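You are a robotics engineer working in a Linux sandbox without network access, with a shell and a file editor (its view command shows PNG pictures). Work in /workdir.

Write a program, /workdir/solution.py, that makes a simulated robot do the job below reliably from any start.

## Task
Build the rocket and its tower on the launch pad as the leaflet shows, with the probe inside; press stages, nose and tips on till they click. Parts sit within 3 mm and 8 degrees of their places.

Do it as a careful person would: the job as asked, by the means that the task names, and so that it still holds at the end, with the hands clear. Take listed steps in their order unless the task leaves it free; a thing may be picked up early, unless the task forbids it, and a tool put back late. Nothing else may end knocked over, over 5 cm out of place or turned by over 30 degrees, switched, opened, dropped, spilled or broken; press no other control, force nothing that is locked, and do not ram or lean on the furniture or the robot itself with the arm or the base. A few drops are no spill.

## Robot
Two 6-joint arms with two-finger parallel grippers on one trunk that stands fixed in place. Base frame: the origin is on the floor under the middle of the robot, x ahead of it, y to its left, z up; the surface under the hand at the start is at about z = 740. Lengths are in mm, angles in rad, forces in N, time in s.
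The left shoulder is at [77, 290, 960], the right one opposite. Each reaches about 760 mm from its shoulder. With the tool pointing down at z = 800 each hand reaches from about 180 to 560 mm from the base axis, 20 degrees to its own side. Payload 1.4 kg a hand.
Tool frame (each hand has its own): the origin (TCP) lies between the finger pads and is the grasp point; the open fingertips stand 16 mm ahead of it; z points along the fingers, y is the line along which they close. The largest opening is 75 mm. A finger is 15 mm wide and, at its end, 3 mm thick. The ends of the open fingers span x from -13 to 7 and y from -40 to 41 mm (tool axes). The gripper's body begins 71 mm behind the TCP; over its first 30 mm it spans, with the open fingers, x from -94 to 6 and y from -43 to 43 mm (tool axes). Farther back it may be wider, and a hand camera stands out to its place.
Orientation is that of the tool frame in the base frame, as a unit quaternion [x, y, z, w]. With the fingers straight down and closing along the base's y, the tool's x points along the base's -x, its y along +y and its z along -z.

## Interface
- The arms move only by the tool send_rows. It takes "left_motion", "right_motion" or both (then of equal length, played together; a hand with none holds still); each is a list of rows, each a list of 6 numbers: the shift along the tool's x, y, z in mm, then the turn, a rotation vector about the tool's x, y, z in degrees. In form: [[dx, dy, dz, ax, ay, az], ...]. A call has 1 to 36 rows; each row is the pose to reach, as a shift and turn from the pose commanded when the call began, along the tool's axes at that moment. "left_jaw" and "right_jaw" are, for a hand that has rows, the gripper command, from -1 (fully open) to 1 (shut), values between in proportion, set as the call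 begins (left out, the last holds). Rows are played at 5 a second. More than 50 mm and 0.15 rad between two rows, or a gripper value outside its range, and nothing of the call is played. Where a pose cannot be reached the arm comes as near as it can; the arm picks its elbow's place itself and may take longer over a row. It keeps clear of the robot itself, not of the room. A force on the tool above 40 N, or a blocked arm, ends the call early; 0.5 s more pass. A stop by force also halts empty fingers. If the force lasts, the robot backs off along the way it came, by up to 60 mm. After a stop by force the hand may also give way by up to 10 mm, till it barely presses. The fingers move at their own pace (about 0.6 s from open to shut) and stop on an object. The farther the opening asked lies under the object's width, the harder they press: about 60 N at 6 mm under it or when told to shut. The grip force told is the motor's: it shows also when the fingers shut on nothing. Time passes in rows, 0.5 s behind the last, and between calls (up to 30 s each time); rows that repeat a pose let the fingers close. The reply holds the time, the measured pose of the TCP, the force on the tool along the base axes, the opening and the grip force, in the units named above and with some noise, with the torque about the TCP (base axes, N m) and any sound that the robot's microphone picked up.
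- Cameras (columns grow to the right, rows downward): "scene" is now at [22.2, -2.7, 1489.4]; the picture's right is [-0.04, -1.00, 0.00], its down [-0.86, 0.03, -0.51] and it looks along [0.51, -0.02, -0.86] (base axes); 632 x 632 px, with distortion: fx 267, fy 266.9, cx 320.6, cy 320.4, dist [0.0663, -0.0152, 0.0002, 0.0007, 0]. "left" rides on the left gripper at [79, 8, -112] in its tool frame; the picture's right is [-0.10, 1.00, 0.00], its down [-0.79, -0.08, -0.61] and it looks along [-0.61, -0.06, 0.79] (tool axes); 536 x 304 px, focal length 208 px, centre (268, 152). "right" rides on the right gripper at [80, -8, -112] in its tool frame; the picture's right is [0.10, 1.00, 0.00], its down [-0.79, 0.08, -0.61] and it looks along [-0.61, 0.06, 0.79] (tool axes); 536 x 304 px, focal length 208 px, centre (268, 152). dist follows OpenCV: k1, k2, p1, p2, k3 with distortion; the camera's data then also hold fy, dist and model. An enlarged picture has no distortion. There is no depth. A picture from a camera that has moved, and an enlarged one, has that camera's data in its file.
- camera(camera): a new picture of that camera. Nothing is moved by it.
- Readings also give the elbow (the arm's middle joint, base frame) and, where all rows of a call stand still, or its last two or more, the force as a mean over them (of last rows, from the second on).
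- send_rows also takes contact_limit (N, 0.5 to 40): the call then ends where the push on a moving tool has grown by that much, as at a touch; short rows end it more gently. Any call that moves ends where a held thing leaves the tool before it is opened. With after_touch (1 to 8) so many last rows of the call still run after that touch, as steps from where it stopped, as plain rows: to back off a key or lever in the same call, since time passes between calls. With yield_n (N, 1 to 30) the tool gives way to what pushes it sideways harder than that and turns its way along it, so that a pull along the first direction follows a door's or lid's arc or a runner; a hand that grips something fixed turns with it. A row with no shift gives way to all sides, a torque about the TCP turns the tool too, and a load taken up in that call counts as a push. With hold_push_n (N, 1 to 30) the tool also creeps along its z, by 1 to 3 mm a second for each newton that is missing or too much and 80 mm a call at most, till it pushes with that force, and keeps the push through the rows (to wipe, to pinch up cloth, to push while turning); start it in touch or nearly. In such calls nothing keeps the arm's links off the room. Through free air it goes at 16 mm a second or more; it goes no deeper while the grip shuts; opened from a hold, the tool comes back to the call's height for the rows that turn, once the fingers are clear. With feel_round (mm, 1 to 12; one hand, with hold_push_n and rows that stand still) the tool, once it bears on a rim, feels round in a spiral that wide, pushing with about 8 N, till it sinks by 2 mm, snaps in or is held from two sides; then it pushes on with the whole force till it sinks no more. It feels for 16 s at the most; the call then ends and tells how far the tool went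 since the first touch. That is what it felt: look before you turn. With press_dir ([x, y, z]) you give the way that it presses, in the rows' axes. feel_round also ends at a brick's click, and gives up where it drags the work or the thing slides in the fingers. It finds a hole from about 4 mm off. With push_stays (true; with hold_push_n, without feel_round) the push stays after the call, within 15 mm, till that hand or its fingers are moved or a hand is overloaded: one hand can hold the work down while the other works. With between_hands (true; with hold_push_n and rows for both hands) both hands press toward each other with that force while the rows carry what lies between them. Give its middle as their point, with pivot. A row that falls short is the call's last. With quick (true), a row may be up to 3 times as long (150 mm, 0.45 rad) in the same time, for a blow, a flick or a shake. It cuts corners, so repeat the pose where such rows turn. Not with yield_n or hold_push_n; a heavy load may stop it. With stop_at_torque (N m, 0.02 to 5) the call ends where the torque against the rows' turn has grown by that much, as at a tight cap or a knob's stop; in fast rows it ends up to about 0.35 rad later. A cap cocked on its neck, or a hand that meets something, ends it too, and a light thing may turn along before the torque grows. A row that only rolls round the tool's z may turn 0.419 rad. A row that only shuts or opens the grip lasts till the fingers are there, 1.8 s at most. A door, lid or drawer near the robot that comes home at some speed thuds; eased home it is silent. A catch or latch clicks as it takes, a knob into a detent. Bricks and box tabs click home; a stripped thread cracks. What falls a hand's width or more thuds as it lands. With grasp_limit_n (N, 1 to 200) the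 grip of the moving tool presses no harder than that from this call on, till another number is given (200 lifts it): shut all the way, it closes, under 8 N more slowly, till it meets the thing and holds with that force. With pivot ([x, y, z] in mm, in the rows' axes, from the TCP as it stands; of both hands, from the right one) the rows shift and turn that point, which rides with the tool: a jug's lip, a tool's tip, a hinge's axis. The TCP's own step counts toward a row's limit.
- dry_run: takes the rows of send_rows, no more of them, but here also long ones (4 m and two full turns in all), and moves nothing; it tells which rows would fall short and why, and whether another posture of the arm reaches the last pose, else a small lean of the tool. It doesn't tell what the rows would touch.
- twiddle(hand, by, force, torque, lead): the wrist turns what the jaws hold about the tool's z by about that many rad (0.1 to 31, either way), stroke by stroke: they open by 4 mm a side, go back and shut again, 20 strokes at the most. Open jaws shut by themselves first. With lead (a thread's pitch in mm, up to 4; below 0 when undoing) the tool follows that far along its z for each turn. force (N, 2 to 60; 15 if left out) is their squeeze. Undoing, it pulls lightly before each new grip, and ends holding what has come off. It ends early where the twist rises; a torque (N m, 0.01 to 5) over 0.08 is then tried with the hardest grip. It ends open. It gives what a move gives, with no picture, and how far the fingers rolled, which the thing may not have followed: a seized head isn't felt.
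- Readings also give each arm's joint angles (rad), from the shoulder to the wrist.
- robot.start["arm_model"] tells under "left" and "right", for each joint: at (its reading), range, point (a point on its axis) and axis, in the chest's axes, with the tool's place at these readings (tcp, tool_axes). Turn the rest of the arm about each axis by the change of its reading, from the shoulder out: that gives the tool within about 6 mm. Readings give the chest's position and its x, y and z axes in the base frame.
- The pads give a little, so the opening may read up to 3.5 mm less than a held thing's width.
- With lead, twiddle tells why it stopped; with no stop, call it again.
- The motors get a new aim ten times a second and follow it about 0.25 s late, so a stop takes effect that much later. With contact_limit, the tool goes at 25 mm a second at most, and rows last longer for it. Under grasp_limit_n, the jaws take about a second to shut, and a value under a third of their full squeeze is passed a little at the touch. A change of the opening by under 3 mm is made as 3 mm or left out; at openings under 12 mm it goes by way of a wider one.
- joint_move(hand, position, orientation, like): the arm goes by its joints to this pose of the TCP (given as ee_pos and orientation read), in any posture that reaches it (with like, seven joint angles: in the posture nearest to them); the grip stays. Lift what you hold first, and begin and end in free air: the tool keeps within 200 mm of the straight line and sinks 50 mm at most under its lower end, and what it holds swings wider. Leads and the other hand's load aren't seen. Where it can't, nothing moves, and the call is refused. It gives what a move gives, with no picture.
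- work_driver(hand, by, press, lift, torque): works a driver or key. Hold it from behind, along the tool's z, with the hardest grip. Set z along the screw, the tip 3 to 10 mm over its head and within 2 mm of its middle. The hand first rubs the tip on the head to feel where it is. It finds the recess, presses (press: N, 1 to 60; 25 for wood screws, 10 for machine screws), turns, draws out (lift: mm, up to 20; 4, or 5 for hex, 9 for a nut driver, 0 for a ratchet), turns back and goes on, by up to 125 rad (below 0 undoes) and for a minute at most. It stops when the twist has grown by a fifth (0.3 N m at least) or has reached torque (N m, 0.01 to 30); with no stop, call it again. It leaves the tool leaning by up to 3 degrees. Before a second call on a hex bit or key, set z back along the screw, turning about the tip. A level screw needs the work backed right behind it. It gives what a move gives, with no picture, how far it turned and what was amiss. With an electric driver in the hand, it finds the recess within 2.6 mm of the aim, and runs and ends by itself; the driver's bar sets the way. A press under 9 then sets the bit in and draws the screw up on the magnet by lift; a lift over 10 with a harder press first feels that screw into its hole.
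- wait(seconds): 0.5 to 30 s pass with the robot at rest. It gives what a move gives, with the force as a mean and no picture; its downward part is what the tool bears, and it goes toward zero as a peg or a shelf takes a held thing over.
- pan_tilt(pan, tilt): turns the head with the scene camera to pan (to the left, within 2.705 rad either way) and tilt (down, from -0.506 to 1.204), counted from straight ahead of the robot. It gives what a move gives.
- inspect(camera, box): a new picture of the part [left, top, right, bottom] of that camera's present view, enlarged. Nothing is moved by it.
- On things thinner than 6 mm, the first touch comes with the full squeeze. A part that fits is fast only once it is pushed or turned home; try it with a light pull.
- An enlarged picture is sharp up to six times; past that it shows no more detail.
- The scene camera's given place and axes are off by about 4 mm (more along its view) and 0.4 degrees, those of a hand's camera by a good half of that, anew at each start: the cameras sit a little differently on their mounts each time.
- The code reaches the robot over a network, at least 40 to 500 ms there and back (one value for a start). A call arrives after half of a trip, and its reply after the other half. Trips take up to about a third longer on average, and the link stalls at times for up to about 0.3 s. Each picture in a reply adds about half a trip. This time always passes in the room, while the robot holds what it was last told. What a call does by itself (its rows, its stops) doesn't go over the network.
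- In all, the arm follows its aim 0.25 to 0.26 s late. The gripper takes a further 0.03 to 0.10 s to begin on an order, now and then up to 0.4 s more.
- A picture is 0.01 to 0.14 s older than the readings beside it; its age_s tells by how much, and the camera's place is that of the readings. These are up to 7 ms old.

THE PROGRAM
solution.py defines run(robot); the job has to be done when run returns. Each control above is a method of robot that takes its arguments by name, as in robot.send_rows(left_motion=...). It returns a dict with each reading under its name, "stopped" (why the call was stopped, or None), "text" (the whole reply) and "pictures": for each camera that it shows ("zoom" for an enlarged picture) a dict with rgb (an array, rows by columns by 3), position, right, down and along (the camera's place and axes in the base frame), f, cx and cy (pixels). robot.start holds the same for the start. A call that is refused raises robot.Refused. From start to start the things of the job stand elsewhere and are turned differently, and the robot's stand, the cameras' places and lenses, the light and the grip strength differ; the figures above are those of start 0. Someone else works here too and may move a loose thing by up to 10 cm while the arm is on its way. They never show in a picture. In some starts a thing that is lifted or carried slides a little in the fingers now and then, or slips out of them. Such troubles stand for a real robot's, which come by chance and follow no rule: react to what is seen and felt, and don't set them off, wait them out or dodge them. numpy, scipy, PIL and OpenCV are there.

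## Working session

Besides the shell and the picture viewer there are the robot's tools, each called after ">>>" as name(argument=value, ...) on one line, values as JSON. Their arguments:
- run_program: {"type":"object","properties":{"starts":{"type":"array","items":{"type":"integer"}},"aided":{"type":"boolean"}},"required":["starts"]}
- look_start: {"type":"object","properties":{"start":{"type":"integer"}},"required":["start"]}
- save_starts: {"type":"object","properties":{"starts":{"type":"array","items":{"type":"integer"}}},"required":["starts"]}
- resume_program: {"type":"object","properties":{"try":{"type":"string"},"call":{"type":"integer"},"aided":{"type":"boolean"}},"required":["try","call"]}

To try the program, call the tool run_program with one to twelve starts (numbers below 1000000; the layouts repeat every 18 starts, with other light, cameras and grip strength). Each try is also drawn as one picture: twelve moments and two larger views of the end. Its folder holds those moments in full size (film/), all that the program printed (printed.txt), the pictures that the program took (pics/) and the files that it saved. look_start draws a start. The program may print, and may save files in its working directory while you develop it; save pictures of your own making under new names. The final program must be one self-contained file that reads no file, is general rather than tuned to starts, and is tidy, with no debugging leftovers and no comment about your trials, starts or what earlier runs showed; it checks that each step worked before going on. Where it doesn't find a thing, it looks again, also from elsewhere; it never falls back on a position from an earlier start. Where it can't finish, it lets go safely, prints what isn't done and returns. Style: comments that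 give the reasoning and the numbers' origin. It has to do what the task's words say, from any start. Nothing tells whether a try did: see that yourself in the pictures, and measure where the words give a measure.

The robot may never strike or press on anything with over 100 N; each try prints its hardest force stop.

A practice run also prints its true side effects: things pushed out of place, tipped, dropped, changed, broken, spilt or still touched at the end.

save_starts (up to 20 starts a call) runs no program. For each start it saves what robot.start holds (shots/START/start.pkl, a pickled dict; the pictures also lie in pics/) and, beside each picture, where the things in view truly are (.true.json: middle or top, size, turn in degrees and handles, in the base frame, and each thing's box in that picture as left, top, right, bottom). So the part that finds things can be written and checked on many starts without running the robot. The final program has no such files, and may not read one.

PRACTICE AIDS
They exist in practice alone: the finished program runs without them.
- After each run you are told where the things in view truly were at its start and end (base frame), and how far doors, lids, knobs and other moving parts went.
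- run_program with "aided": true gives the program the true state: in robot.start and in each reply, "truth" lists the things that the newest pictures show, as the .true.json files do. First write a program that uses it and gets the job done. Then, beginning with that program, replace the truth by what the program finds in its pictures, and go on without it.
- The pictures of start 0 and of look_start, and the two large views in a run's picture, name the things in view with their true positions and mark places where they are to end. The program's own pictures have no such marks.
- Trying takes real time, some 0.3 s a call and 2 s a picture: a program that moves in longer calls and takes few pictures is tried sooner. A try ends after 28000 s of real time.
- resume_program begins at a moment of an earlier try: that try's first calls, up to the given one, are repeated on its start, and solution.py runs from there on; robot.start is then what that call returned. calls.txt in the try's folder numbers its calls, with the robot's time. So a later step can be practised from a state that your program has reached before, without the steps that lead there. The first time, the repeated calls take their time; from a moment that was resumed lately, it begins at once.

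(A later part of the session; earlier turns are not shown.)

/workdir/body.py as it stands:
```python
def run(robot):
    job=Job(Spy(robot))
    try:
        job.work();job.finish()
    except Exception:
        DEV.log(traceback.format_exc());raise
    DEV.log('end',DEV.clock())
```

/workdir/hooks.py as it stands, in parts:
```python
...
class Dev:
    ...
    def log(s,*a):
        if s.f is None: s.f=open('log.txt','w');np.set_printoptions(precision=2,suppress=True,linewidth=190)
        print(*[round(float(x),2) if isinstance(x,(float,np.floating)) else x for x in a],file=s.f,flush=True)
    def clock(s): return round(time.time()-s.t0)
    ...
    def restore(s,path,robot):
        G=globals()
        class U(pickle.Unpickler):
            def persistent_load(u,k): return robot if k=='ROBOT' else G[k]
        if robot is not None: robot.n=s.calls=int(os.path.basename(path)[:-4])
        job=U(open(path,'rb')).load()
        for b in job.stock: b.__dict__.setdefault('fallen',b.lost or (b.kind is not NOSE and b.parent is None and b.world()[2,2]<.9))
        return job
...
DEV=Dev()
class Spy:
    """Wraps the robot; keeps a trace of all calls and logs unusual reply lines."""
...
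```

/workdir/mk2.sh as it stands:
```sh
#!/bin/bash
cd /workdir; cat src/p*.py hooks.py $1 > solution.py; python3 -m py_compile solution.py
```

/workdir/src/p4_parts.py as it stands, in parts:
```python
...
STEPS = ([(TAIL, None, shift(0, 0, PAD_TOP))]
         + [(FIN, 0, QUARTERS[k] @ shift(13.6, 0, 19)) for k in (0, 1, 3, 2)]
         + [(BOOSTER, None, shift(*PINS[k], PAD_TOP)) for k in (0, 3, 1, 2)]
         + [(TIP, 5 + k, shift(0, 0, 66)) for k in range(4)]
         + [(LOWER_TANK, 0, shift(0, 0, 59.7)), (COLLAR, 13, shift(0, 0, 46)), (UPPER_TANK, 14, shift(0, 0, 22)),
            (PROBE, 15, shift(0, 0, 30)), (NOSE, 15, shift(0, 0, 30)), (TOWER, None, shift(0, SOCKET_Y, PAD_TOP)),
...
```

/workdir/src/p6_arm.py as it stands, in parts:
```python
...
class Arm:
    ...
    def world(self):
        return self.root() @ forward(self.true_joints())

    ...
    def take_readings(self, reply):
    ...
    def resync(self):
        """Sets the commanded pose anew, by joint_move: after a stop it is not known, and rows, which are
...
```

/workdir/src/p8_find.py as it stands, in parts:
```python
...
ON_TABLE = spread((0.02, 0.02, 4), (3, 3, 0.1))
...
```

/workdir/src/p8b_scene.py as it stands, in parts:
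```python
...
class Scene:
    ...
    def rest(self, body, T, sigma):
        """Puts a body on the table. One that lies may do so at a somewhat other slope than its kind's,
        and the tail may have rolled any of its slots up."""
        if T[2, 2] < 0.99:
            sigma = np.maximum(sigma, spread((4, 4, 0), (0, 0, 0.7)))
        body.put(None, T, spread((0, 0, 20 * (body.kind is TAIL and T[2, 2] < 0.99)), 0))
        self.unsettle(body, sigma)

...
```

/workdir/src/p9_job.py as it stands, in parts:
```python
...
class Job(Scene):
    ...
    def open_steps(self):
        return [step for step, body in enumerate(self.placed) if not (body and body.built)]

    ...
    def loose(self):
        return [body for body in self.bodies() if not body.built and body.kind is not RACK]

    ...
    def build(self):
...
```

View /workdir/runs/047_start114/film.png

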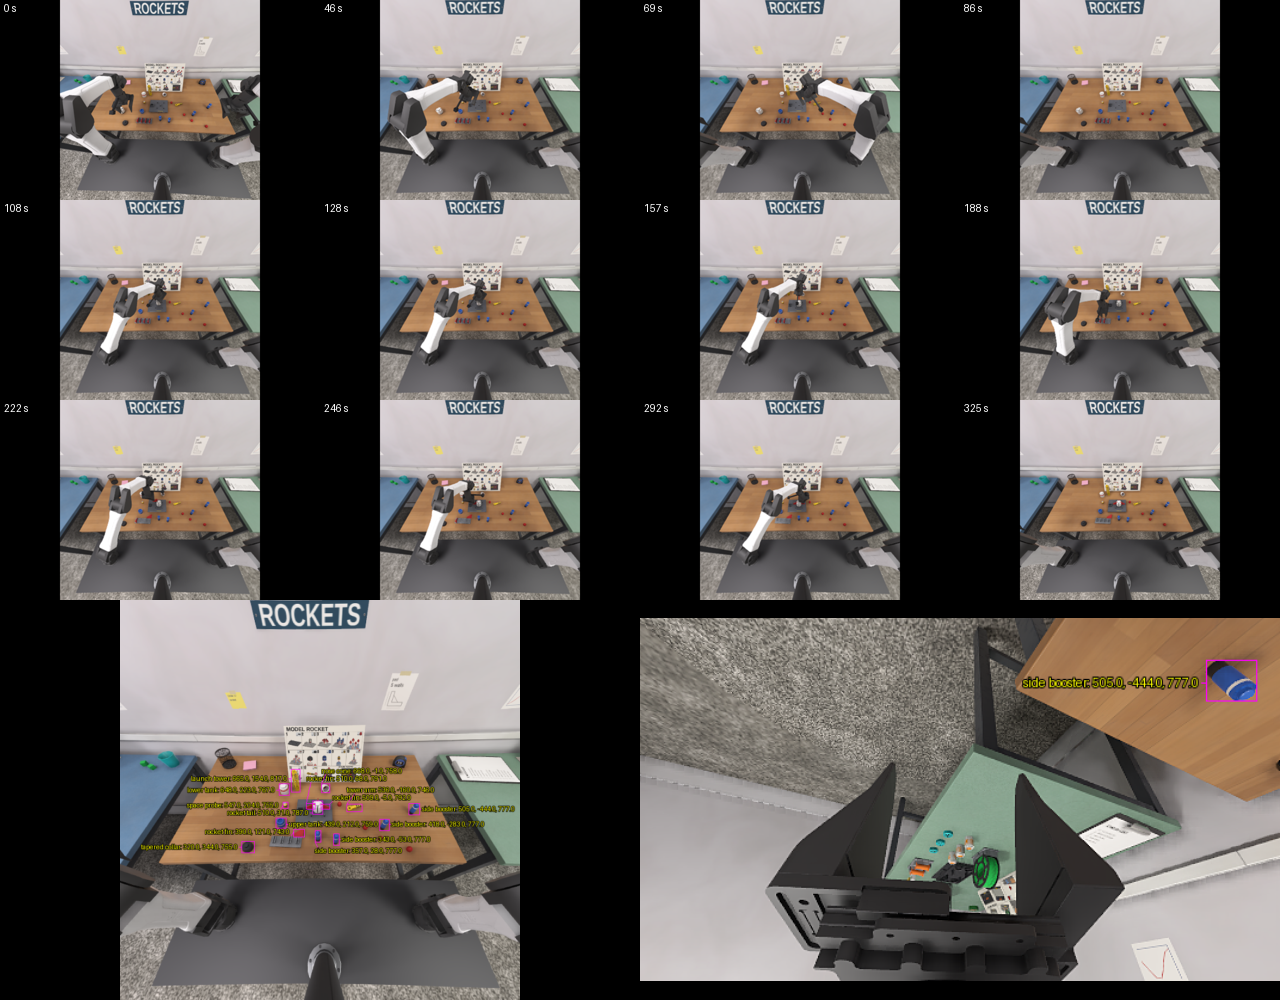

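View /workdir/runs/047_start119/film.png

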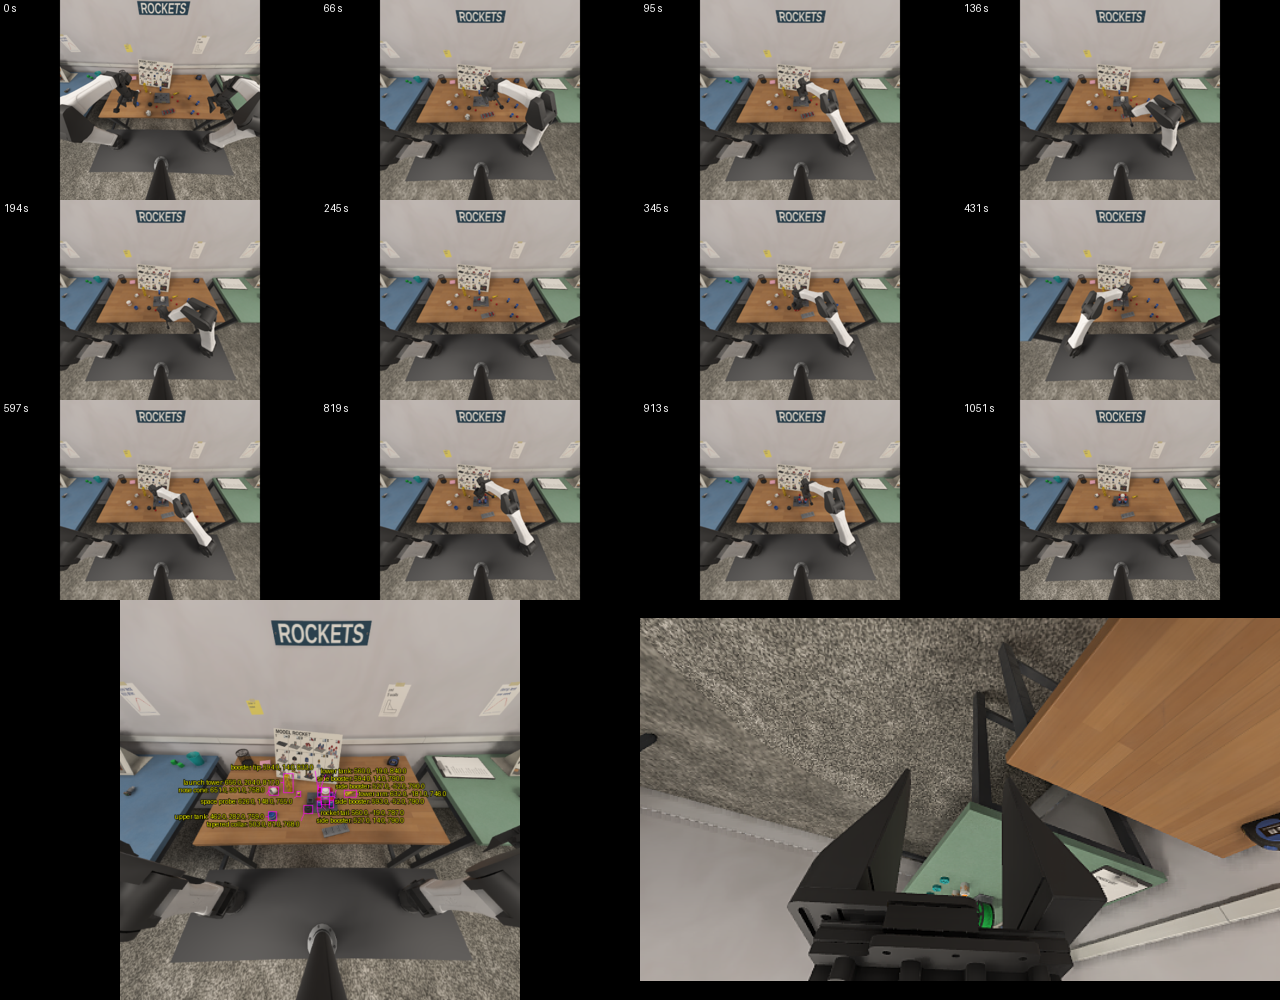

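```bash
cd /workdir; cat src/p4_parts.py; ls runs/047_start114 runs/047_start114/pics | head -30
```

```text
# ---------------------------------------------------------------------------
# The parts. Sizes are read off enlarged pictures; each frame has its origin under the part
# as it stands in the rocket, and z up.
# ---------------------------------------------------------------------------

SPINS = [rot(2, a * DEG) for a in range(0, 360, 10)]


def grips(width, points, headings=(0,)):
    """Tool poses that pinch a part at each (x, z), at every lean about the closing line; higher up
    where the fingertips' corners (7 mm from the pinch each way) would come within 3.5 mm of its foot."""
    return [(shift(x, 0, max(z, 3.5 + 7 * (np.cos(lean) + abs(np.sin(lean))))) @ rot(2, heading * DEG) @ rot(1, -lean)
             @ TOOL_DOWN @ shift(*-PINCH), width)
            for x, z in points for heading in headings for lean in np.arange(-180, 180, 7.5) * DEG]


def end_grips(length, ground, points, most):
    """The same for a part that lies, its axis `ground` mm over the table: they pinch its two ends,
    at each (x, height over the table), and lean by `most` degrees at most."""
    return [(shift(0, ground * side, length / 2) @ rot(0, 90 * side * DEG) @ G, length) for side in (1, -1)
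            for G, _ in grips(length, points, (0, 180)) if -G[2, 2] > np.cos((most + 1) * DEG)]


def by_ends(G):
    return abs(G[2, 1]) > 0.5


def column(radius, top, x=0.0, y=0.0, half=(0.0, 0.0)):
    """An upright rounded box that a part fills: what the hand has to keep out of."""
    return (x, y, *half, radius, top)


def distances(points, room):
    """From each point (..., 3) to the nearest of some columns."""
    x, y, yaw, half_x, half_y, radius, top = room.astype(np.float32).T
    px, py, pz = np.moveaxis(points.astype(np.float32), -1, 0)[..., None]
    dx, dy, c, s = px - x, py - y, np.cos(yaw), np.sin(yaw)
    a, b = np.maximum(np.abs(c * dx + s * dy) - half_x, 0), np.maximum(np.abs(c * dy - s * dx) - half_y, 0)
    a, b = np.maximum(np.sqrt(a * a + b * b) - radius, 0), np.maximum(pz - top, 0)
    return np.sqrt((a * a + b * b).min(-1, initial=1e8))


def stud(radius, z0, z1, colour):
    return [(radius, z0, colour), (radius, z1 - 1, colour), (radius - 1, z1, colour), (0, z1, colour)]


class Kind:
    """One sort of thing. `alike` are the turns after which it is the same; `lying` are its
    poses at rest on its side; one that `upends` may also land on its head. `depth` is how far it slides
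    into its seat. `makeshift` holds are good enough to bring it nearer, but not to fit it."""

    def __init__(self, name, solids, columns, holds=(), alike=(np.eye(4),), lying=(), depth=0.0, clicks=False,
                 makeshift=(), upends=False):
        self.name, self.shape, self.columns = name, Shape(solids), np.array(columns, float)
        holds = [(G, width, sound) for group, sound in ((holds, True), (makeshift, False))
                 for G, width in group if by_ends(G) or self.fits_in_hand(G, width)]
        self.grips, self.widths, self.sound = (np.array([hold[k] for hold in holds]) for k in range(3))
        self.alike, self.round = np.array(alike), alike is SPINS
        self.depth, self.clicks = depth, clicks
        self.height = self.shape.corners[:, 2].max()
        self.rests = [np.eye(4)] + [self.resting(R) for R in lying]
        self.rests_after_fall = self.rests + [self.resting(rot(0, np.pi))] * upends

    def resting(self, R):
        return shift(*-apply(R, self.shape.centre)[:2], -apply(R, self.shape.corners)[:, 2].min()) @ R

    def fits_in_hand(self, G, width):
        """Do only the fingers' inner faces touch the part?"""
        centres, radii = hand_balls(G[None], width + 1)
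        gaps = distances(centres[0], self.room(np.eye(4))) - radii
        return ((gaps > np.where(np.arange(len(radii)) < 2 * len(FINGER_BALLS), 0, 5)) | (centres[0, :, 2] < -radii - 5)).all()

    def nearest(self, T, goal):
        """T, turned by that one of the like turns which brings it nearest to `goal`."""
        return T @ self.alike[np.trace((inverse(goal) @ T @ self.alike)[:, :3, :3], axis1=1, axis2=2).argmax()]

    def room(self, T):
        """The columns that it fills at a pose, as (x, y, yaw, half length, half width, radius, top)."""
        if T[2, 2] > 0.97:
            c = self.columns
            return np.c_[apply(T, c[:, [0, 1, 5]])[:, :2], np.full(len(c), yaw_of(T)), c[:, 2:5], c[:, 5] + T[2, 3]]
        heading = np.arctan2(T[1, 2], T[0, 2])
        corners = apply(rot(2, -heading) @ T, self.shape.corners)
        low, high = corners.min(0), corners.max(0)
        return np.array([[*apply(rot(2, heading), (low + high) / 2)[:2], heading, *(high - low)[:2] / 2, 0, high[2]]])


class Assembly:
    """Things that stand on one another, as one upright kind with one shape."""
    rests = alike = [np.eye(4)]

    def __init__(self, things):
        self.things, self.shape = things, self
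        self.corners = np.vstack([apply(T, shape.corners) for shape, T in things])
        self.centre = (self.corners.min(0) + self.corners.max(0)) / 2
        self.radius = np.linalg.norm(self.corners - self.centre, axis=1).max() + 0.5

    def edges(self, eye):
        edges = [(shape.edges(apply(inverse(T), eye)), T) for shape, T in self.things]
        return (np.vstack([apply(T, points) for (points, _), T in edges]),
                np.vstack([along @ T[:3, :3].T for (_, along), T in edges]))

    def hit(self, eye, rays):
        hits = [(shape.hit(apply(inverse(T), eye), rays @ T[:3, :3]), T) for shape, T in self.things]
        return first_hit([(t, normal @ T[:3, :3].T, colour) for (t, normal, colour), T in hits])


def tail_solids():
    """A nozzle, a core with the stud, and four sectors whose lips form the T-slots."""
    solids = [Turned([(0, 0, 0), (18.7, 0, BLACK), (13, 15, BLACK), (24, 15, WHITE), (24, 20, WHITE),
                      (12.7, 20, WHITE)] + stud(12.7, 59.5, 68, WHITE)[1:]),
              prism([apply(Q, (13.1, y, 0))[:2] for Q in QUARTERS for y in (-4.4, 4.4)], (20, 59.5), WHITE)]
    arc = np.linspace(np.arcsin(4.4 / 24), np.arccos(4.4 / 24), 12)
    for Q in QUARTERS:
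        solids.append(prism([*(24 * np.c_[np.cos(arc), np.sin(arc)]), (13.1, 4.4), (4.4, 13.1)], (20, 59.5), WHITE, Q))
        solids += [prism([(20.4, 2.4 * s), (23.9, 2.4 * s), (23.6, 4.4 * s), (20.4, 4.4 * s)], (20, 58), WHITE, Q)
                   for s in (-1, 1)]
        solids.append(box((23.5, 23.8), (-2.4, 2.4), (20, 58), GREY, Q))    # the dark inside, as it shows between the lips
    return solids


PAD_TOP = 12.3
PINS = [apply(Q, (33.23, 33.23, 0))[:2] for Q in QUARTERS]
SOCKET_Y = 90.0
RACK_TOP = 6.0
RACK_ROWS = (-54, -18, 18, 54)
RACK_SLOTS = [shift(-23, y, RACK_TOP) for y in RACK_ROWS]
ON_SIDE = [rot(1, 90 * DEG)]

PAD = Kind('pad',
           [box((-73.6, 73.6), (-73.6, 111.7), (1.5, PAD_TOP), SLATE),
            box((-73.6, 73.6), (-73.6, 111.7), (0, 1.5), UNKNOWN), square_post(5.85, PAD_TOP, 25.6, 1, SLATE)]
           + [Turned([(0, PAD_TOP, 0)] + stud(3.75, PAD_TOP, 30, SLATE), pin) for pin in PINS]
           + [box((12.25, 16.8), (-16.8, 16.8), (PAD_TOP, 25), SLATE, shift(0, SOCKET_Y, 0) @ Q) for Q in QUARTERS],
           [column(0, PAD_TOP, 0, 19, (74, 93)), column(0, 26, half=(6, 6)), column(0, 25, 0, SOCKET_Y, (17, 17))]
           + [column(4, 30, *pin) for pin in PINS])
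RACK = Kind('rack',
            [box((-25.3, 26.3), (-72, 72), (0, RACK_TOP), GREY)]
            + [box((-11.4, 22.5), (y + 2.7 * s, y + 6.4 * s), (RACK_TOP, 16), GREY) for y in RACK_ROWS for s in (-1, 1)],
            [column(0, RACK_TOP, half=(26, 72))] + [column(0, 16, 5.5, y, (17, 6.4)) for y in RACK_ROWS])
TAIL = Kind('tail', tail_solids(), [column(24, 60), column(13, 68)],
            grips(48, [(0, 38)], (25, 35, 45, 55, 65)), QUARTERS, [rot(1, 90 * DEG) @ rot(2, 45 * DEG)], depth=13.6,
            makeshift=end_grips(68, 24, [(0, 24)], 45), upends=True)
FIN = Kind('fin',
           [box((0, 5.9), (-4, 4), (0, 39), RED),
            Block([(x, y, z) for x, z in ((5.9, 0), (46, 0), (46, 13), (11, 39), (5.9, 39)) for y in (-2.05, 2.05)], RED)],
           [column(0, 39, 3, 0, (3, 4))] + [column(0, top, x, 0, (5, 2)) for x, top in ((11, 39), (21, 35), (31, 28), (41, 20))],
           grips(4.1, [(22, 23), (28, 22), (33, 21.5)], (0, 180)),
           lying=[rot(0, 90 * side * DEG) @ rot(2, -2.8 * side * DEG) for side in (1, -1)], depth=40,
           makeshift=end_grips(39, 4, [(3, 0)], 30))    # lying flat, it offers only the ends of its thick root
BOOSTER = Kind('booster',
               [Turned([(0, 0, 0), (10.9, 0, BLACK), (11, 18.8, BLACK), (12, 18.8, BLUE), (12, 53.9, BLUE),
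                        (12, 59.1, WHITE), (12, 66, BLUE)] + stud(7.5, 66, 74, BLUE))],
               [column(12, 66), column(7.5, 74)], grips(24, [(0, 46), (0, 56)]), SPINS, ON_SIDE, depth=18)
TIP = Kind('tip',
           [Turned([(0, 0, 0), (12, 0, RED), (12, 8, RED), (10.5, 14.4, RED), (7.9, 20, RED), (3.9, 25, RED),
                    (1.3, 28.2, RED), (0, 28.2, RED)])],
           [column(12, 14), column(9.5, 21), column(5, 29)], grips(24, [(0, 11.5)]), SPINS, [rot(1, 108 * DEG)],
           depth=8, clicks=True, makeshift=grips(24, [(0, 16.5), (0, 20)]))
LOWER_TANK = Kind('lower tank',
                  [Turned([(0, 0, 0), (24, 0, WHITE), (24, 30, WHITE), (24, 35, RED), (24, 37, WHITE),
                           (24, 42, RED), (24, 46, WHITE)] + stud(14.9, 46, 55, WHITE))],
                  [column(24, 46), column(15, 55)], grips(48, [(0, 22), (0, 32)]), SPINS, ON_SIDE,
                  depth=8.5, clicks=True, makeshift=end_grips(55, 24, [(0, 24)], 0), upends=True)
COLLAR = Kind('collar',
              [Turned([(0, 0, 0), (24, 0, BLACK), (24, 8, BLACK), (20, 22, BLACK)] + stud(8.9, 22, 31, BLACK))],
              [column(24, 14), column(22, 22), column(9, 31)], grips(48, [(0, 11.5)]), SPINS, [rot(1, 106 * DEG)],
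              depth=9, clicks=True, upends=True)
UPPER_TANK = Kind('upper tank',
                  [Turned([(0, 0, 0), (20, 0, BLUE), (20, 19.9, BLUE), (20, 25.1, WHITE), (20, 30, BLUE)]
                          + stud(16.5, 30, 38, BLUE)[:3]
                          + [(12.4, 38, BLUE), (11.4, 37, BLUE), (11.4, 30, BLUE), (0, 30, BLUE)])],
                  [column(20, 30), column(16.6, 38)], grips(40, [(0, 15)]), SPINS, ON_SIDE, depth=9, clicks=True,
                  upends=True)
PROBE = Kind('probe',
             [Turned([(0, 0, 0), (11, 0, GOLD), (11, 11.45, GOLD), (11, 16.5, NAVY), (11, 21.5, GOLD),
                      (3.5, 25.5, GLINT), (6.9, 29.5, GLINT), (7, 30.7, SILVER), (0, 30.7, SILVER)])],
             [column(11, 23), column(7, 31)], grips(22, [(0, 20), (0, 13)]), SPINS, ON_SIDE, depth=8)
NOSE = Kind('nose',
            [Turned([(0, 34, 0), (13.5, 34, UNKNOWN), (17, 21, GREY), (17, 1.3, GREY), (18.4, 0, WHITE), (20, 0, WHITE),
                     (20, 22, WHITE), (16.9, 34.1, WHITE), (12.8, 42.7, RED), (8.4, 50.2, RED), (2, 57, RED), (0, 57, RED)])],
            [column(20, 30), column(17, 41), column(11, 52), column(5, 57)], grips(40, [(0, 13)]), SPINS,
            [rot(1, 104.5 * DEG), rot(1, 114 * DEG)], depth=8, clicks=True)
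TOWER = Kind('tower',
             [box((-12, 12), (-12, 12), (0, 11), YELLOW), box((-12, 12), (-12, 12), (135, 140), YELLOW),
              square_post(5, 140, 154, 1.3, YELLOW), box((-11.5, 11.5), (-11.5, 11.5), (11, 135), UNKNOWN)]
             + [box((10, 12), (10, 12), (11, 135), YELLOW, Q) for Q in QUARTERS],
             [column(0, 140, half=(12, 12)), column(0, 154, half=(5, 5))], grips(24, [(0, 85), (0, 102)]), QUARTERS,
             ON_SIDE, depth=13)
TOWER_ARM = Kind('tower arm',
                 [box((5.35, 11), (-11, 11), (0, 12.45), YELLOW, Q) for Q in QUARTERS]
                 + [box((11, 66.1), (-6.85, 6.85), (0, 12), YELLOW)]
                 + [box((x, x + 5.05), (-7.1, 7.1), (1.3, 12.25), BLACK) for x in (38.25, 48.3, 58.35)],
                 [column(0, 13, half=(11, 11)), column(0, 12.3, 38.5, 0, (27.5, 7))],
                 grips(22, [(0, 11.5)], (0, 180)) + grips(14, [(26, 11.5), (45, 11.5)], (0, 180)),
                 lying=[rot(0, 90 * side * DEG) @ rot(2, -4.3 * side * DEG) for side in (1, -1)], depth=14,
                 makeshift=grips(32, [(0, 11.5), (30, 11.5), (52, 11.5)], (-30, 30, 150, 210))
                 + end_grips(12, 9, [(20, 0), (56, 0)], 45)
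                 + [(shift(0, 0, 12) @ rot(0, np.pi) @ G, width) for G, width in grips(14, [(20, 0), (56, 0)], (0, 180))],
                 upends=True)

# Open fingers on either side of the finished tower. Leaning by 75 degrees or more, they pass 10 mm under its arm.
ASTRIDE = Kind('tower', TOWER.shape.solids, TOWER.columns,
               [(G, width) for G, width in grips(38, [(-5, 98)]) if G[0, 2] > 0.94 and -0.3 < G[2, 2] < 0.01])

# The leaflet, step by step: the part, the step that gave its seat (None: the pad), and its place there.
# Of like parts the far ones come first, so that the hand need not reach over the near ones.
STEPS = ([(TAIL, None, shift(0, 0, PAD_TOP))]
         + [(FIN, 0, QUARTERS[k] @ shift(13.6, 0, 19)) for k in (0, 1, 3, 2)]
         + [(BOOSTER, None, shift(*PINS[k], PAD_TOP)) for k in (0, 3, 1, 2)]
         + [(TIP, 5 + k, shift(0, 0, 66)) for k in range(4)]
         + [(LOWER_TANK, 0, shift(0, 0, 59.7)), (COLLAR, 13, shift(0, 0, 46)), (UPPER_TANK, 14, shift(0, 0, 22)),
            (PROBE, 15, shift(0, 0, 30)), (NOSE, 15, shift(0, 0, 30)), (TOWER, None, shift(0, SOCKET_Y, PAD_TOP)),
            (TOWER_ARM, 18, shift(0, 0, 140) @ rot(2, -90 * DEG))])


runs/047_start114:
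calls.txt
film
film.png
pics
printed.txt
solution.py

runs/047_start114/pics:
000_left.json
000_left.png
000_right.json
000_right.png
000_scene.json
000_scene.png
005_scene.json
005_scene.png
006_zoom.json
006_zoom.png
007_zoom.json
007_zoom.png
008_zoom.json
008_zoom.png
009_zoom.json
009_zoom.png
010_zoom.json
010_zoom.png
011_zoom.json
011_zoom.png
012_zoom.json
```

```bash
cd /workdir; tail -22 runs/047_start114/calls.txt | cut -c1-150; ls runs/047_start114/pics | grep png | tail -12; tail -20 runs/047_start119/calls.txt | cut -c1-150; ls runs/047_start119/pics | grep png | tail -12; cat m.py; cat resume.sh; cat hooks.py | head -120
```

```text
167 282.8 s inspect
168 284.8 s send_rows
169 286.6 s send_rows
170 288.1 s send_rows
171 289.6 s send_rows
172 290.8 s send_rows
173 292.0 s send_rows
174 293.3 s send_rows
175 294.7 s send_rows
176 294.9 s inspect
177 296.9 s send_rows
178 297.9 s send_rows
179 300.0 s send_rows
180 300.1 s inspect
181 304.0 s send_rows
182 304.2 s camera
183 308.0 s send_rows
184 308.1 s camera
185 309.4 s camera
186 318.3 s send_rows
187 323.7 s send_rows
188 324.6 s joint_move
174_left.png
177_zoom.png
182_zoom.png
184_left.png
185_zoom.png
188_zoom.png
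193_zoom.png
203_zoom.png
207_zoom.png
209_left.png
212_left.png
213_left.png
605 1022.8 s send_rows
606 1024.5 s send_rows
607 1024.6 s inspect
608 1027.6 s send_rows
609 1028.5 s joint_move
610 1029.7 s send_rows
611 1032.4 s send_rows
612 1032.5 s camera
613 1046.6 s send_rows
614 1049.3 s send_rows
615 1049.4 s inspect
616 1049.6 s inspect
617 1049.8 s inspect
618 1050.0 s inspect
619 1050.3 s inspect
620 1050.5 s inspect
621 1050.7 s inspect
622 1050.9 s inspect
623 1051.1 s inspect
624 1051.3 s inspect
658_zoom.png
663_right.png
666_zoom.png
667_zoom.png
668_zoom.png
669_zoom.png
670_zoom.png
671_zoom.png
672_zoom.png
673_zoom.png
674_zoom.png
675_zoom.png
import sys,cv2,numpy as np
run=sys.argv[1];ims=[cv2.imread(f'runs/{run}/ov/{int(n):03d}.jpg') for n in sys.argv[2:]]
W=max(i.shape[1] for i in ims);H=max(i.shape[0] for i in ims)
ims=[cv2.copyMakeBorder(i,0,H-i.shape[0],0,W-i.shape[1],0) for i in ims]
if len(ims)%2: ims.append(0*ims[0])
out=np.vstack([np.hstack(ims[k:k+2]) for k in range(0,len(ims),2)])
s=min(1,1300/out.shape[1]);cv2.imwrite('tmp/m.png',cv2.resize(out,None,fx=s,fy=s,interpolation=cv2.INTER_AREA))
#!/bin/bash
# resume.sh RUN CALL : builds a solution.py that goes on from that checkpoint
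cat > tmp/body_resume.py <<F
def run(robot):
    job=DEV.restore('/workdir/runs/$1/ck/$2.pkl',Spy(robot))
    try:
        job.complete();job.finish()
    except Exception:
        DEV.log(traceback.format_exc());raise
    DEV.log('end',DEV.clock())
F
./mk2.sh tmp/body_resume.py
import pickle,time,os,traceback
from PIL import Image
class Dev:
    n=0;t0=time.time();f=None;save=True;plans=0;last=None
    def log(s,*a):
        if s.f is None: s.f=open('log.txt','w');np.set_printoptions(precision=2,suppress=True,linewidth=190)
        print(*[round(float(x),2) if isinstance(x,(float,np.floating)) else x for x in a],file=s.f,flush=True)
    def clock(s): return round(time.time()-s.t0)
    def reply(s,arm,r):
        if arm.name+'_contact_force' in r: s.last=r
        for l in r['text'].split('\n'):
            if l.startswith(('heard','stopped')): s.log('    !!',l)
    def checkpoint(s,job):
        os.makedirs('ck',exist_ok=True);G=globals();names={id(v):k for k,v in G.items() if isinstance(v,(type,Kind))}
        class P(pickle.Pickler):
            def persistent_id(p,o):
                if o is job.robot: return 'ROBOT'
                if isinstance(o,Picture): o.blurred={};o.rgb=o.rgb[:1,:1]
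                return names.get(id(o)) if isinstance(o,Kind) or (isinstance(o,type) and o.__module__==Kind.__module__) else None
        with open('ck/%d.pkl'%s.calls,'wb') as f: P(f).dump(job)
    def restore(s,path,robot):
        G=globals()
        class U(pickle.Unpickler):
            def persistent_load(u,k): return robot if k=='ROBOT' else G[k]
        if robot is not None: robot.n=s.calls=int(os.path.basename(path)[:-4])
        job=U(open(path,'rb')).load()
        for b in job.stock: b.__dict__.setdefault('fallen',b.lost or (b.kind is not NOSE and b.parent is None and b.world()[2,2]<.9))
        return job
    def force(s,arm): return s.last[arm.name+'_contact_force']
    def plan(s,plan,tiles):
        s.plans+=1
        if s.plans==1: pickle.dump([dict(rgb=t.rgb.astype('u1'),f=t.f,cx=t.centre[0]+.5,cy=t.centre[1]+.5,position=t.given[:3,3],right=t.given[:3,0],down=t.given[:3,1],along=t.given[:3,2]) for t in tiles],open('tiles.pkl','wb'))
    def observed(s,job,pic,camera,bodies):
        s.n+=1
        s.log('      pic',s.n,' '.join('%s:%d/%.2f/%.1f'%(b.kind.name[:4]+b.kind.name[-1],*b.last) for b in bodies if getattr(b,'last',(0,))[0]))
        truth=getattr(job.robot,'truth',None)
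        if truth:
            for b in bodies[-1:]:
                if getattr(b,'last',(0,))[0] and len(bodies)<25:
                    c=apply(b.world(),b.kind.shape.centre)
                    t=min(truth,key=lambda t:np.linalg.norm(c-t['centre']))
                    if np.linalg.norm(c-t['centre'])<15: s.log('      pic err',b.kind.name,c-t['centre'],'tilt',np.degrees(np.arccos(min(b.world()[2,2],1))),t['tilt'])
        if not s.save: return
        arm=camera.parent
        if arm and not np.abs(pic.turn-np.eye(4)).any():
            pickle.dump(dict(n=s.n,pic=s.pics,cam=camera.world()@pic.turn,tool=arm.world(),opening=arm.opening,bodies=[(b.kind.name,b.world(),b.built,b is arm.held,getattr(b,'last',None) if b in bodies else None) for b in job.bodies()]),s.sf);s.sf.flush()
        th=job.things(camera.parent);E=Edges(pic,camera.world()@pic.turn,th,range(len(th)))
        im=pic.rgb.clip(0,255).astype('u1').copy()
        if len(E.pixel):
            off,st=E.match(2.5)
            for p,o,t in zip(E.pixel,off,st): cv2.circle(im,tuple(np.round(p*4).astype(int).tolist()),2,(0,255,0) if t>.2 and abs(o)<1.3 else (255,0,255),-1,cv2.LINE_AA,2)
        cv2.putText(im,str(s.n),(4,16),0,.5,(0,255,255))
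        os.makedirs('ov',exist_ok=True);Image.fromarray(im).save('ov/%03d.jpg'%s.n,quality=88)
DEV=Dev()
class Spy:
    """Wraps the robot; keeps a trace of all calls and logs unusual reply lines."""
    STD=('clock','left_','right_','chest','head pan','left joints allow','right joints allow','heard','stopped','stops so far')
    def __init__(s,robot):
        s._r=robot;s.start=robot.start;s.Refused=robot.Refused;s.n=0;s.f=open('trace.pkl','wb');DEV.sf=open('scenes2.pkl','wb');DEV.pics=-1;s.truth=None
    def __getattr__(s,name):
        fn=getattr(s._r,name)
        def call(**k):
            r=fn(**k);s.n+=1
            if 'truth' in r: s.truth=r['truth']
            odd=[l for l in r['text'].split('\n') if l.strip() and not l.startswith(s.STD)]
            if name in('camera','inspect'): DEV.pics+=1
            else:
                for l in odd: DEV.log('    ##',s.n,name,l[:260])
            pickle.dump((s.n,name,k,{a:b for a,b in r.items() if a!='pictures'},DEV.extra),s.f);s.f.flush();DEV.extra=None
            DEV.calls=s.n
            return r
        return call
DEV.extra=None;DEV.calls=0
```

```bash
cd /workdir; python3 - <<'P'
import cv2,numpy as np
a=[cv2.imread(f'runs/047_start114/pics/{n}.png') for n in ('209_left','212_left','213_left')]+[cv2.imread('runs/047_start119/pics/663_right.png')]
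a=[cv2.resize(i,(640,363)) for i in a]
cv2.imwrite('tmp/m.png',np.vstack([np.hstack(a[:2]),np.hstack(a[2:])]))
P
cat runs/047_start119/printed.txt; grep -n "" runs/047_start119/calls.txt | sed -n 560,606p | cut -c1-60 | tr '\n' ';'
```

```text
Setback: the collar has slipped out
Setback: the collar is not in the hand
Setback: no way is found to fit the collar
Setback: no way is found to fit the collar
Setback: no way is found to fit the collar
Setback: no way is found to fit the collar
Not done: collar, upper tank, probe, nose, tower, tower arm
560:560 936.4 s send_rows;561:561 936.5 s inspect;562:562 938.1 s send_rows;563:563 939.3 s send_rows;564:564 940.6 s send_rows;565:565 942.1 s send_rows;566:566 943.8 s send_rows;567:567 943.9 s inspect;568:568 949.5 s send_rows;569:569 953.1 s wait;570:570 953.3 s camera;571:571 954.1 s inspect;572:572 956.2 s send_rows;573:573 957.7 s send_rows;574:574 959.2 s send_rows;575:575 960.5 s send_rows;576:576 961.7 s send_rows;577:577 963.0 s send_rows;578:578 964.5 s send_rows;579:579 965.8 s send_rows;580:580 965.9 s inspect;581:581 968.5 s send_rows;582:582 970.7 s send_rows;583:583 972.4 s send_rows;584:584 974.6 s send_rows;585:585 974.8 s inspect;586:586 980.8 s send_rows;587:587 986.3 s send_rows;588:588 989.1 s send_rows;589:589 990.8 s send_rows;590:590 991.8 s send_rows;591:591 993.7 s send_rows;592:592 993.8 s inspect;593:593 1002.4 s send_rows;594:594 1003.5 s send_rows;595:595 1004.3 s joint_move;596:596 1010.4 s send_rows;597:597 1010.5 s camera;598:598 1011.2 s inspect;599:599 1015.8 s send_rows;600:600 1015.9 s camera;601:601 1018.1 s send_rows;602:602 1018.2 s inspect;603:603 1019.8 s send_rows;604:604 1021.1 s send_rows;605:605 1022.8 s send_rows;606:606 1024.5 s send_rows;
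```

View /workdir/tmp/m.png

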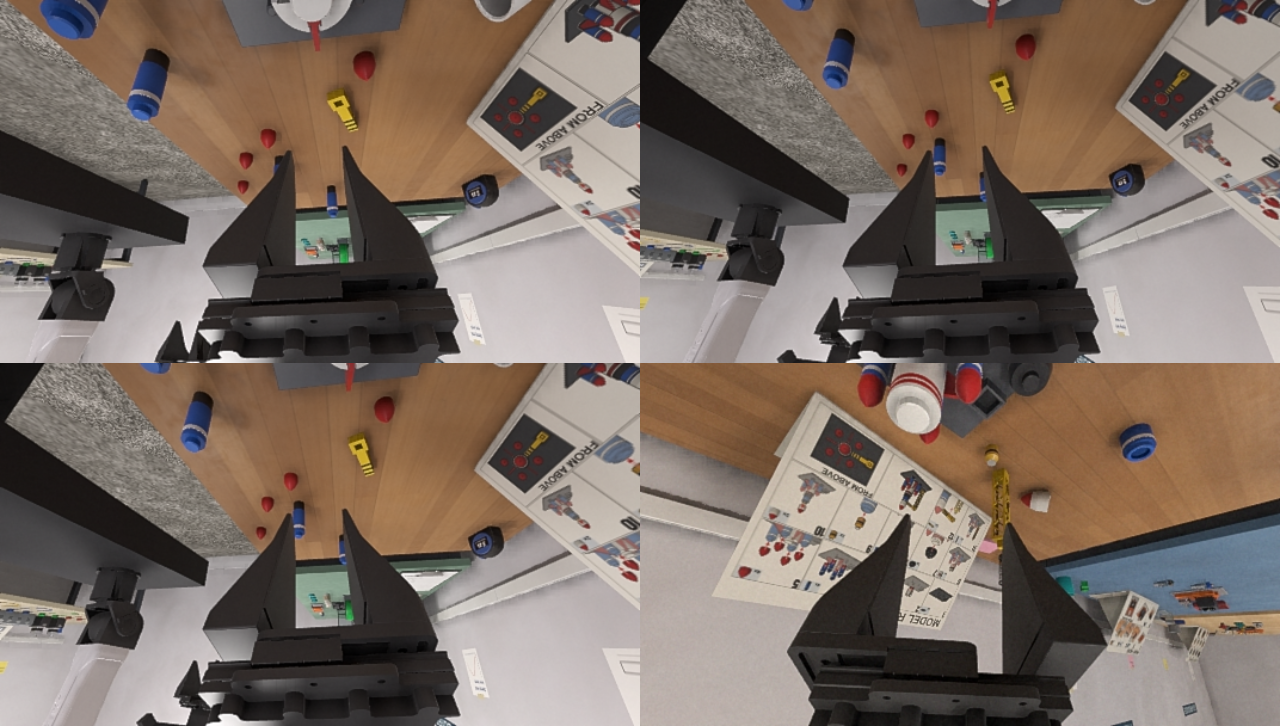

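```bash
cd /workdir; ./mk2.sh body.py
```

```text
(no output)
```

>>> run_program(starts=[114,119], aided=true)

```text
start 114: the program ran to its end; ended at 1581 s after 837 calls; force stops 0; side effects: none; picture: runs/048_start114/film.png
truly, at the start (base frame, mm): rocket tail middle [433.0, 404.0, 774.0], turned 124.0 degrees; rocket fin middle [347.0, 230.0, 766.0], turned -3.0 degrees; rocket fin middle [345.0, 195.0, 766.0], turned -3.0 degrees; rocket fin middle [343.0, 159.0, 766.0], turned -3.0 degrees; rocket fin middle [341.0, 123.0, 766.0], turned -3.0 degrees; space probe middle [547.0, 204.0, 755.0], turned 62.0 degrees; side booster middle [505.0, -444.0, 777.0], turned 55.0 degrees; side booster middle [357.0, 28.0, 777.0], turned 1.0 degrees; side booster middle [343.0, -53.0, 777.0], turned 28.0 degrees; side booster middle [418.0, -283.0, 777.0], turned -77.0 degrees; launch tower middle [665.0, 154.0, 817.0], turned -54.0 degrees; tower arm middle [536.0, -160.0, 746.0], turned -71.0 degrees; lower tank middle [648.0, 223.0, 767.0], turned 23.0 degrees; tapered collar middle [320.0, 344.0, 755.0], turned 86.0 degrees; upper tank middle [439.0, 212.0, 759.0], turned 89.0 degrees; nose cone middle [668.0, -1.0, 758.0], turned -21.0 degrees
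truly, at the end (base frame, mm): rocket tail middle [510.0, 31.0, 787.0], turned 91.0 degrees; rocket fin middle [474.0, 30.0, 791.0], turned -179.0 degrees; rocket fin middle [511.0, -5.0, 791.0], turned -89.0 degrees; rocket fin middle [509.0, 68.0, 791.0], turned 91.0 degrees; rocket fin middle [546.0, 32.0, 791.0], turned 1.0 degrees; side booster middle [477.0, 64.0, 790.0], turned 64.0 degrees; side booster middle [544.0, -2.0, 790.0], turned 9.0 degrees; side booster middle [544.0, 64.0, 790.0], turned 120.0 degrees; side booster middle [477.0, -2.0, 790.0], turned 23.0 degrees; launch tower middle [510.0, 121.0, 830.0], turned -1.0 degrees; tower arm middle [510.0, 94.0, 898.0], turned -91.0 degrees; lower tank middle [510.0, 31.0, 839.0], turned -18.0 degrees; tapered collar middle [510.0, 31.0, 873.0], turned -46.0 degrees; upper tank middle [510.0, 31.0, 899.0], turned 87.0 degrees; nose cone middle [510.0, 31.0, 939.0], turned -169.0 degrees; booster tip middle [544.0, 64.0, 833.0], turned -99.0 degrees
The rocket and its tower are built.

start 119: the program ran to its end; ended at 1741 s after 941 calls; force stops 0; side effects: none; picture: runs/048_start119/film.png
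truly, at the start (base frame, mm): rocket tail middle [341.0, 137.0, 774.0], turned -121.0 degrees; rocket fin middle [361.0, -20.0, 766.0], turned 14.0 degrees; rocket fin middle [370.0, -55.0, 766.0], turned 14.0 degrees; rocket fin middle [379.0, -90.0, 766.0], turned 14.0 degrees; rocket fin middle [388.0, -125.0, 766.0], turned 14.0 degrees; space probe middle [626.0, 148.0, 755.0], turned 153.0 degrees; side booster middle [471.0, -394.0, 777.0], turned -119.0 degrees; side booster middle [359.0, -316.0, 777.0], turned -101.0 degrees; side booster middle [679.0, 21.0, 777.0], turned 73.0 degrees; side booster middle [550.0, -323.0, 777.0], turned 125.0 degrees; launch tower middle [656.0, 204.0, 817.0], turned -111.0 degrees; tower arm middle [632.0, -181.0, 746.0], turned -66.0 degrees; lower tank middle [521.0, 370.0, 767.0], turned 17.0 degrees; tapered collar middle [464.0, 137.0, 755.0], turned -81.0 degrees; upper tank middle [462.0, 282.0, 759.0], turned -66.0 degrees; nose cone middle [651.0, 301.0, 758.0], turned -35.0 degrees
truly, at the end (base frame, mm): rocket tail middle [561.0, -19.0, 787.0], turned -180.0 degrees; rocket fin middle [560.0, 17.0, 791.0], turned 90.0 degrees; rocket fin middle [524.0, -19.0, 791.0], turned -180.0 degrees; rocket fin middle [560.0, -55.0, 791.0], turned -90.0 degrees; side booster middle [594.0, -52.0, 790.0], turned -143.0 degrees; side booster middle [527.0, 14.0, 790.0], turned -42.0 degrees; side booster middle [527.0, -52.0, 790.0], turned 63.0 degrees; side booster middle [593.0, 14.0, 790.0], turned -174.0 degrees; launch tower middle [560.0, 71.0, 830.0], turned -90.0 degrees; tower arm middle [560.0, 43.0, 898.0], turned -90.0 degrees; lower tank middle [561.0, -19.0, 841.0], turned -2.0 degrees; tapered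 collar middle [561.0, -19.0, 875.0], turned -99.0 degrees; upper tank middle [561.0, -19.0, 900.0], turned -45.0 degrees; nose cone middle [561.0, -19.0, 940.0], turned 74.0 degrees; booster tip middle [593.0, 14.0, 833.0], turned 126.0 degrees; booster tip middle [527.0, -53.0, 833.0], turned -158.0 degrees
Setback: the tower arm has slid in the fingers
The rocket and its tower are built.
```

```bash
cd /workdir; grep "== step" runs/048_start119/log.txt | grep -E "step 1[34]" | cut -c1-170; grep "== step" runs/048_start114/log.txt | grep -E "step [1-5] " | cut -c1-170; sed -n 85,188p runs/047_start114/calls.txt | cut -d' ' -f1,2,4 | tr '\n' ';' | sed 's/send_rows/r/g'; cat body_h.py
```

```text
== step 13 pick lower tank left cost 3.85 lean 38 at [527. 362. 779.] seat short 0 t 2051 call 566
== step 13 deliver lower tank left cost 3.65 lean 38 at [557. -28. 851.] seat short 0 t 2075 call 577
== step 14 pick collar right cost 3.34 lean 30 at [467. 126. 761.] seat short 0 t 2250 call 603
== step 14 deliver collar right cost 2.56 lean 29 at [557. -33. 880.] seat short 0 t 2273 call 615
== step 1 pick fin left cost 2.97 lean 30 at [343. 119. 776.] seat short 6 t 201 call 55
== step 1 deliver fin left cost 1.59 lean 30 at [549.  30. 800.] seat short 6 t 219 call 64
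== step 2 pick fin left cost 2.39 lean 0 at [349. 155. 776.] seat short 0 t 288 call 91
== step 2 deliver fin left cost 1.43 lean -1 at [505.  78. 803.] seat short 0 t 306 call 100
== step 3 pick fin left cost 3.46 lean 30 at [345. 191. 776.] seat short 6 t 382 call 127
== step 3 deliver fin left cost 1.74 lean 29 at [507. -14. 801.] seat short 6 t 404 call 136
== step 3 pick fin right cost 1.15 lean 37 at [507. -22. 803.] seat short 0 t 486 call 163
== step 3 deliver fin right cost 0.54 lean 36 at [508. -23. 801.] seat short 0 t 519 call 175
== step 4 pick fin left cost 7.76 lean 15 at [338. 228. 778.] table short 0.0 t 543 call 182
== step 4 deliver fin left cost 7.09 lean 14 at [444. 359. 772.] table short 0.0 t 573 call 193
== step 4 pick fin left cost 0.88 lean 30 at [439. 373. 770.] seat short 0 t 597 call 202
== step 4 deliver fin left cost 0.61 lean 30 at [457.  29. 801.] seat short 0 t 621 call 210
== step 5 pick booster left cost 0.8 lean 30 at [339. -53. 804.] seat short 0 t 702 call 237
== step 5 deliver booster left cost 0.57 lean 31 at [538.  62. 817.] seat short 0 t 721 call 247
85 164.8 r;86 164.9 inspect;87 166.8 r;88 168.7 r;89 169.9 r;90 171.2 r;91 172.4 r;92 173.7 r;93 174.9 r;94 176.6 r;95 176.7 inspect;96 178.6 r;97 179.7 r;98 181.8 r;99 181.9 inspect;100 187.7 r;101 188.6 joint_move;102 188.7 camera;103 191.0 r;104 191.2 inspect;105 192.4 r;106 194.0 r;107 194.2 inspect;108 196.5 r;109 197.3 joint_move;110 198.4 r;111 198.5 camera;112 203.8 r;113 204.0 camera;114 206.1 r;115 206.2 inspect;116 207.7 r;117 208.7 r;118 210.4 r;119 210.5 inspect;120 217.9 r;121 218.1 camera;122 218.6 inspect;123 220.3 r;124 220.4 inspect;125 222.1 r;126 223.4 r;127 224.7 r;128 225.9 r;129 227.1 r;130 228.4 r;131 229.6 r;132 229.8 inspect;133 231.8 r;134 233.8 r;135 235.3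 r;136 236.6 r;137 237.9 r;138 239.1 r;139 240.4 r;140 241.6 r;141 242.9 r;142 244.3 r;143 244.5 inspect;144 246.4 r;145 247.4 r;146 249.5 r;147 249.7 inspect;148 258.3 r;149 259.2 joint_move;150 259.3 camera;151 261.5 r;152 261.7 inspect;153 263.1 r;154 264.4 r;155 265.4 r;156 267.1 r;157 267.2 inspect;158 274.6 r;159 274.7 camera;160 275.1 inspect;161 276.9 r;162 277.1 inspect;163 278.8 r;164 280.1 r;165 281.4 r;166 282.6 r;167 282.8 inspect;168 284.8 r;169 286.6 r;170 288.1 r;171 289.6 r;172 290.8 r;173 292.0 r;174 293.3 r;175 294.7 r;176 294.9 inspect;177 296.9 r;178 297.9 r;179 300.0 r;180 300.1 inspect;181 304.0 r;182 304.2 camera;183 308.0 r;184 308.1 camera;185 309.4 camera;186 318.3 r;187 323.7 r;188 324.6 joint_move;def run(robot):
    import inspect
    job=Job(Spy(robot))
    rng=np.random.default_rng(int(robot.start['left_ee_pos'][0]*10)+int(robot.start['right_ee_pos'][1]*10)%97+SEED)
    harness(job,rng)
    try:
        if job.prepare(): build_on(job)
    except Exception:
        DEV.log(traceback.format_exc());raise
    DEV.log('end',DEV.clock())
def build_on(job):
    while True:
        job.build()
        if not (steps:=job.open_steps()): break
        step=steps[0];print('FAILED',step,STEPS[step][0].name);DEV.log('!! FAILED',step,STEPS[step][0].name)
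        job.skip.add(step)
        for k,(_,below,_) in enumerate(STEPS):
            if below in job.skip: job.skip.add(k)
        for arm in job.arms:
            with contextlib.suppress(Setback):
                if arm.held: job.lay_down(arm)
        for b in job.stock:
            if b.lost and b.kind is STEPS[step][0]: job.stock.remove(b);break
    print('drops',job.drops)
def harness(job,rng):
    import inspect
    if not hasattr(job,'skip'): job.skip=set(range(20))-set(DO);job.drops=[]
    opened=Job.open_steps;send=Arm.send
    Job.open_steps=lambda s:[k for k in opened(s) if k not in s.skip]
    Job.last_step_for=lambda s,b:([k for k in s.open_steps() if STEPS[k][0] is b.kind] or [k for k in range(20) if STEPS[k][0] is b.kind])[-1]
    room_at=Job.room_at
    def room(s,step,body):
        skip=s.skip;s.skip={k for k in skip if k<step}
        try: return room_at(s,step,body)
        finally: s.skip=skip
    Job.room_at=room
    def sender(arm,aims,**options):
        body=arm.held;step=(job.open_steps() or [0])[0]
        if (body and len(aims)>12 and arm.sound and inspect.stack()[2].function=='move' and body.kind is STEPS[step][0] and job.drops.count(step)<DO[step]
                and body.world()[2,2]>.97):
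            job.drops.append(step);k=int(rng.integers(3,max(len(aims)-6,6)));job.moves[step]=0
            off=np.r_[0,0,0,rng.uniform(-.35,.35,2),0]
            aims=np.array(aims[:k+3])+np.minimum(np.arange(1,k+4)/k,1)[:,None]**2*off*(k<6)
            send(arm,aims[:k]);DEV.log('== DROP',body.kind.name,body.world()[:3,3],'call',DEV.calls)
            send(arm,aims[k:k+3],**arm.jaw(arm.opening+10))
            arm.aim,arm.in_step=arm.q,False;arm.resync();arm.slipped=True
            raise Mishap(f'DROP {body.kind.name}')
        return send(arm,aims,**options)
    Arm.send=sender
```

```bash
cd /workdir; cat > resumex.sh <<'X'
#!/bin/bash
# resumex.sh RUN CALL KIND : goes on from another try's checkpoint, with one loose part of that kind lost
cat > tmp/body_resume.py <<F
def run(robot):
    job=DEV.restore('/workdir/runs/$1/ck/$2.pkl',Spy(robot))
    for arm in job.arms:
        arm.take_readings(robot.start);arm.aim=arm.q;arm.in_step=False;arm.resync()
    b=[b for b in job.loose() if b.kind is $3][0]
    job.rest(b,b.world(),ON_TABLE);b.lost=b.fallen=True
    if $4:
        opened=Job.open_steps;Job.open_steps=lambda s:[k for k in opened(s) if k<$4]
        Job.last_step_for=lambda s,b:([k for k in opened(s) if STEPS[k][0] is b.kind])[-1]
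    try:
        job.build()
    except Exception:
        DEV.log(traceback.format_exc());raise
    DEV.log('end',DEV.clock(),job.open_steps())
F
./mk2.sh tmp/body_resume.py
X
chmod +x resumex.sh; ./resumex.sh 048_start119 603 COLLAR 15
```

```text
(no output)
```

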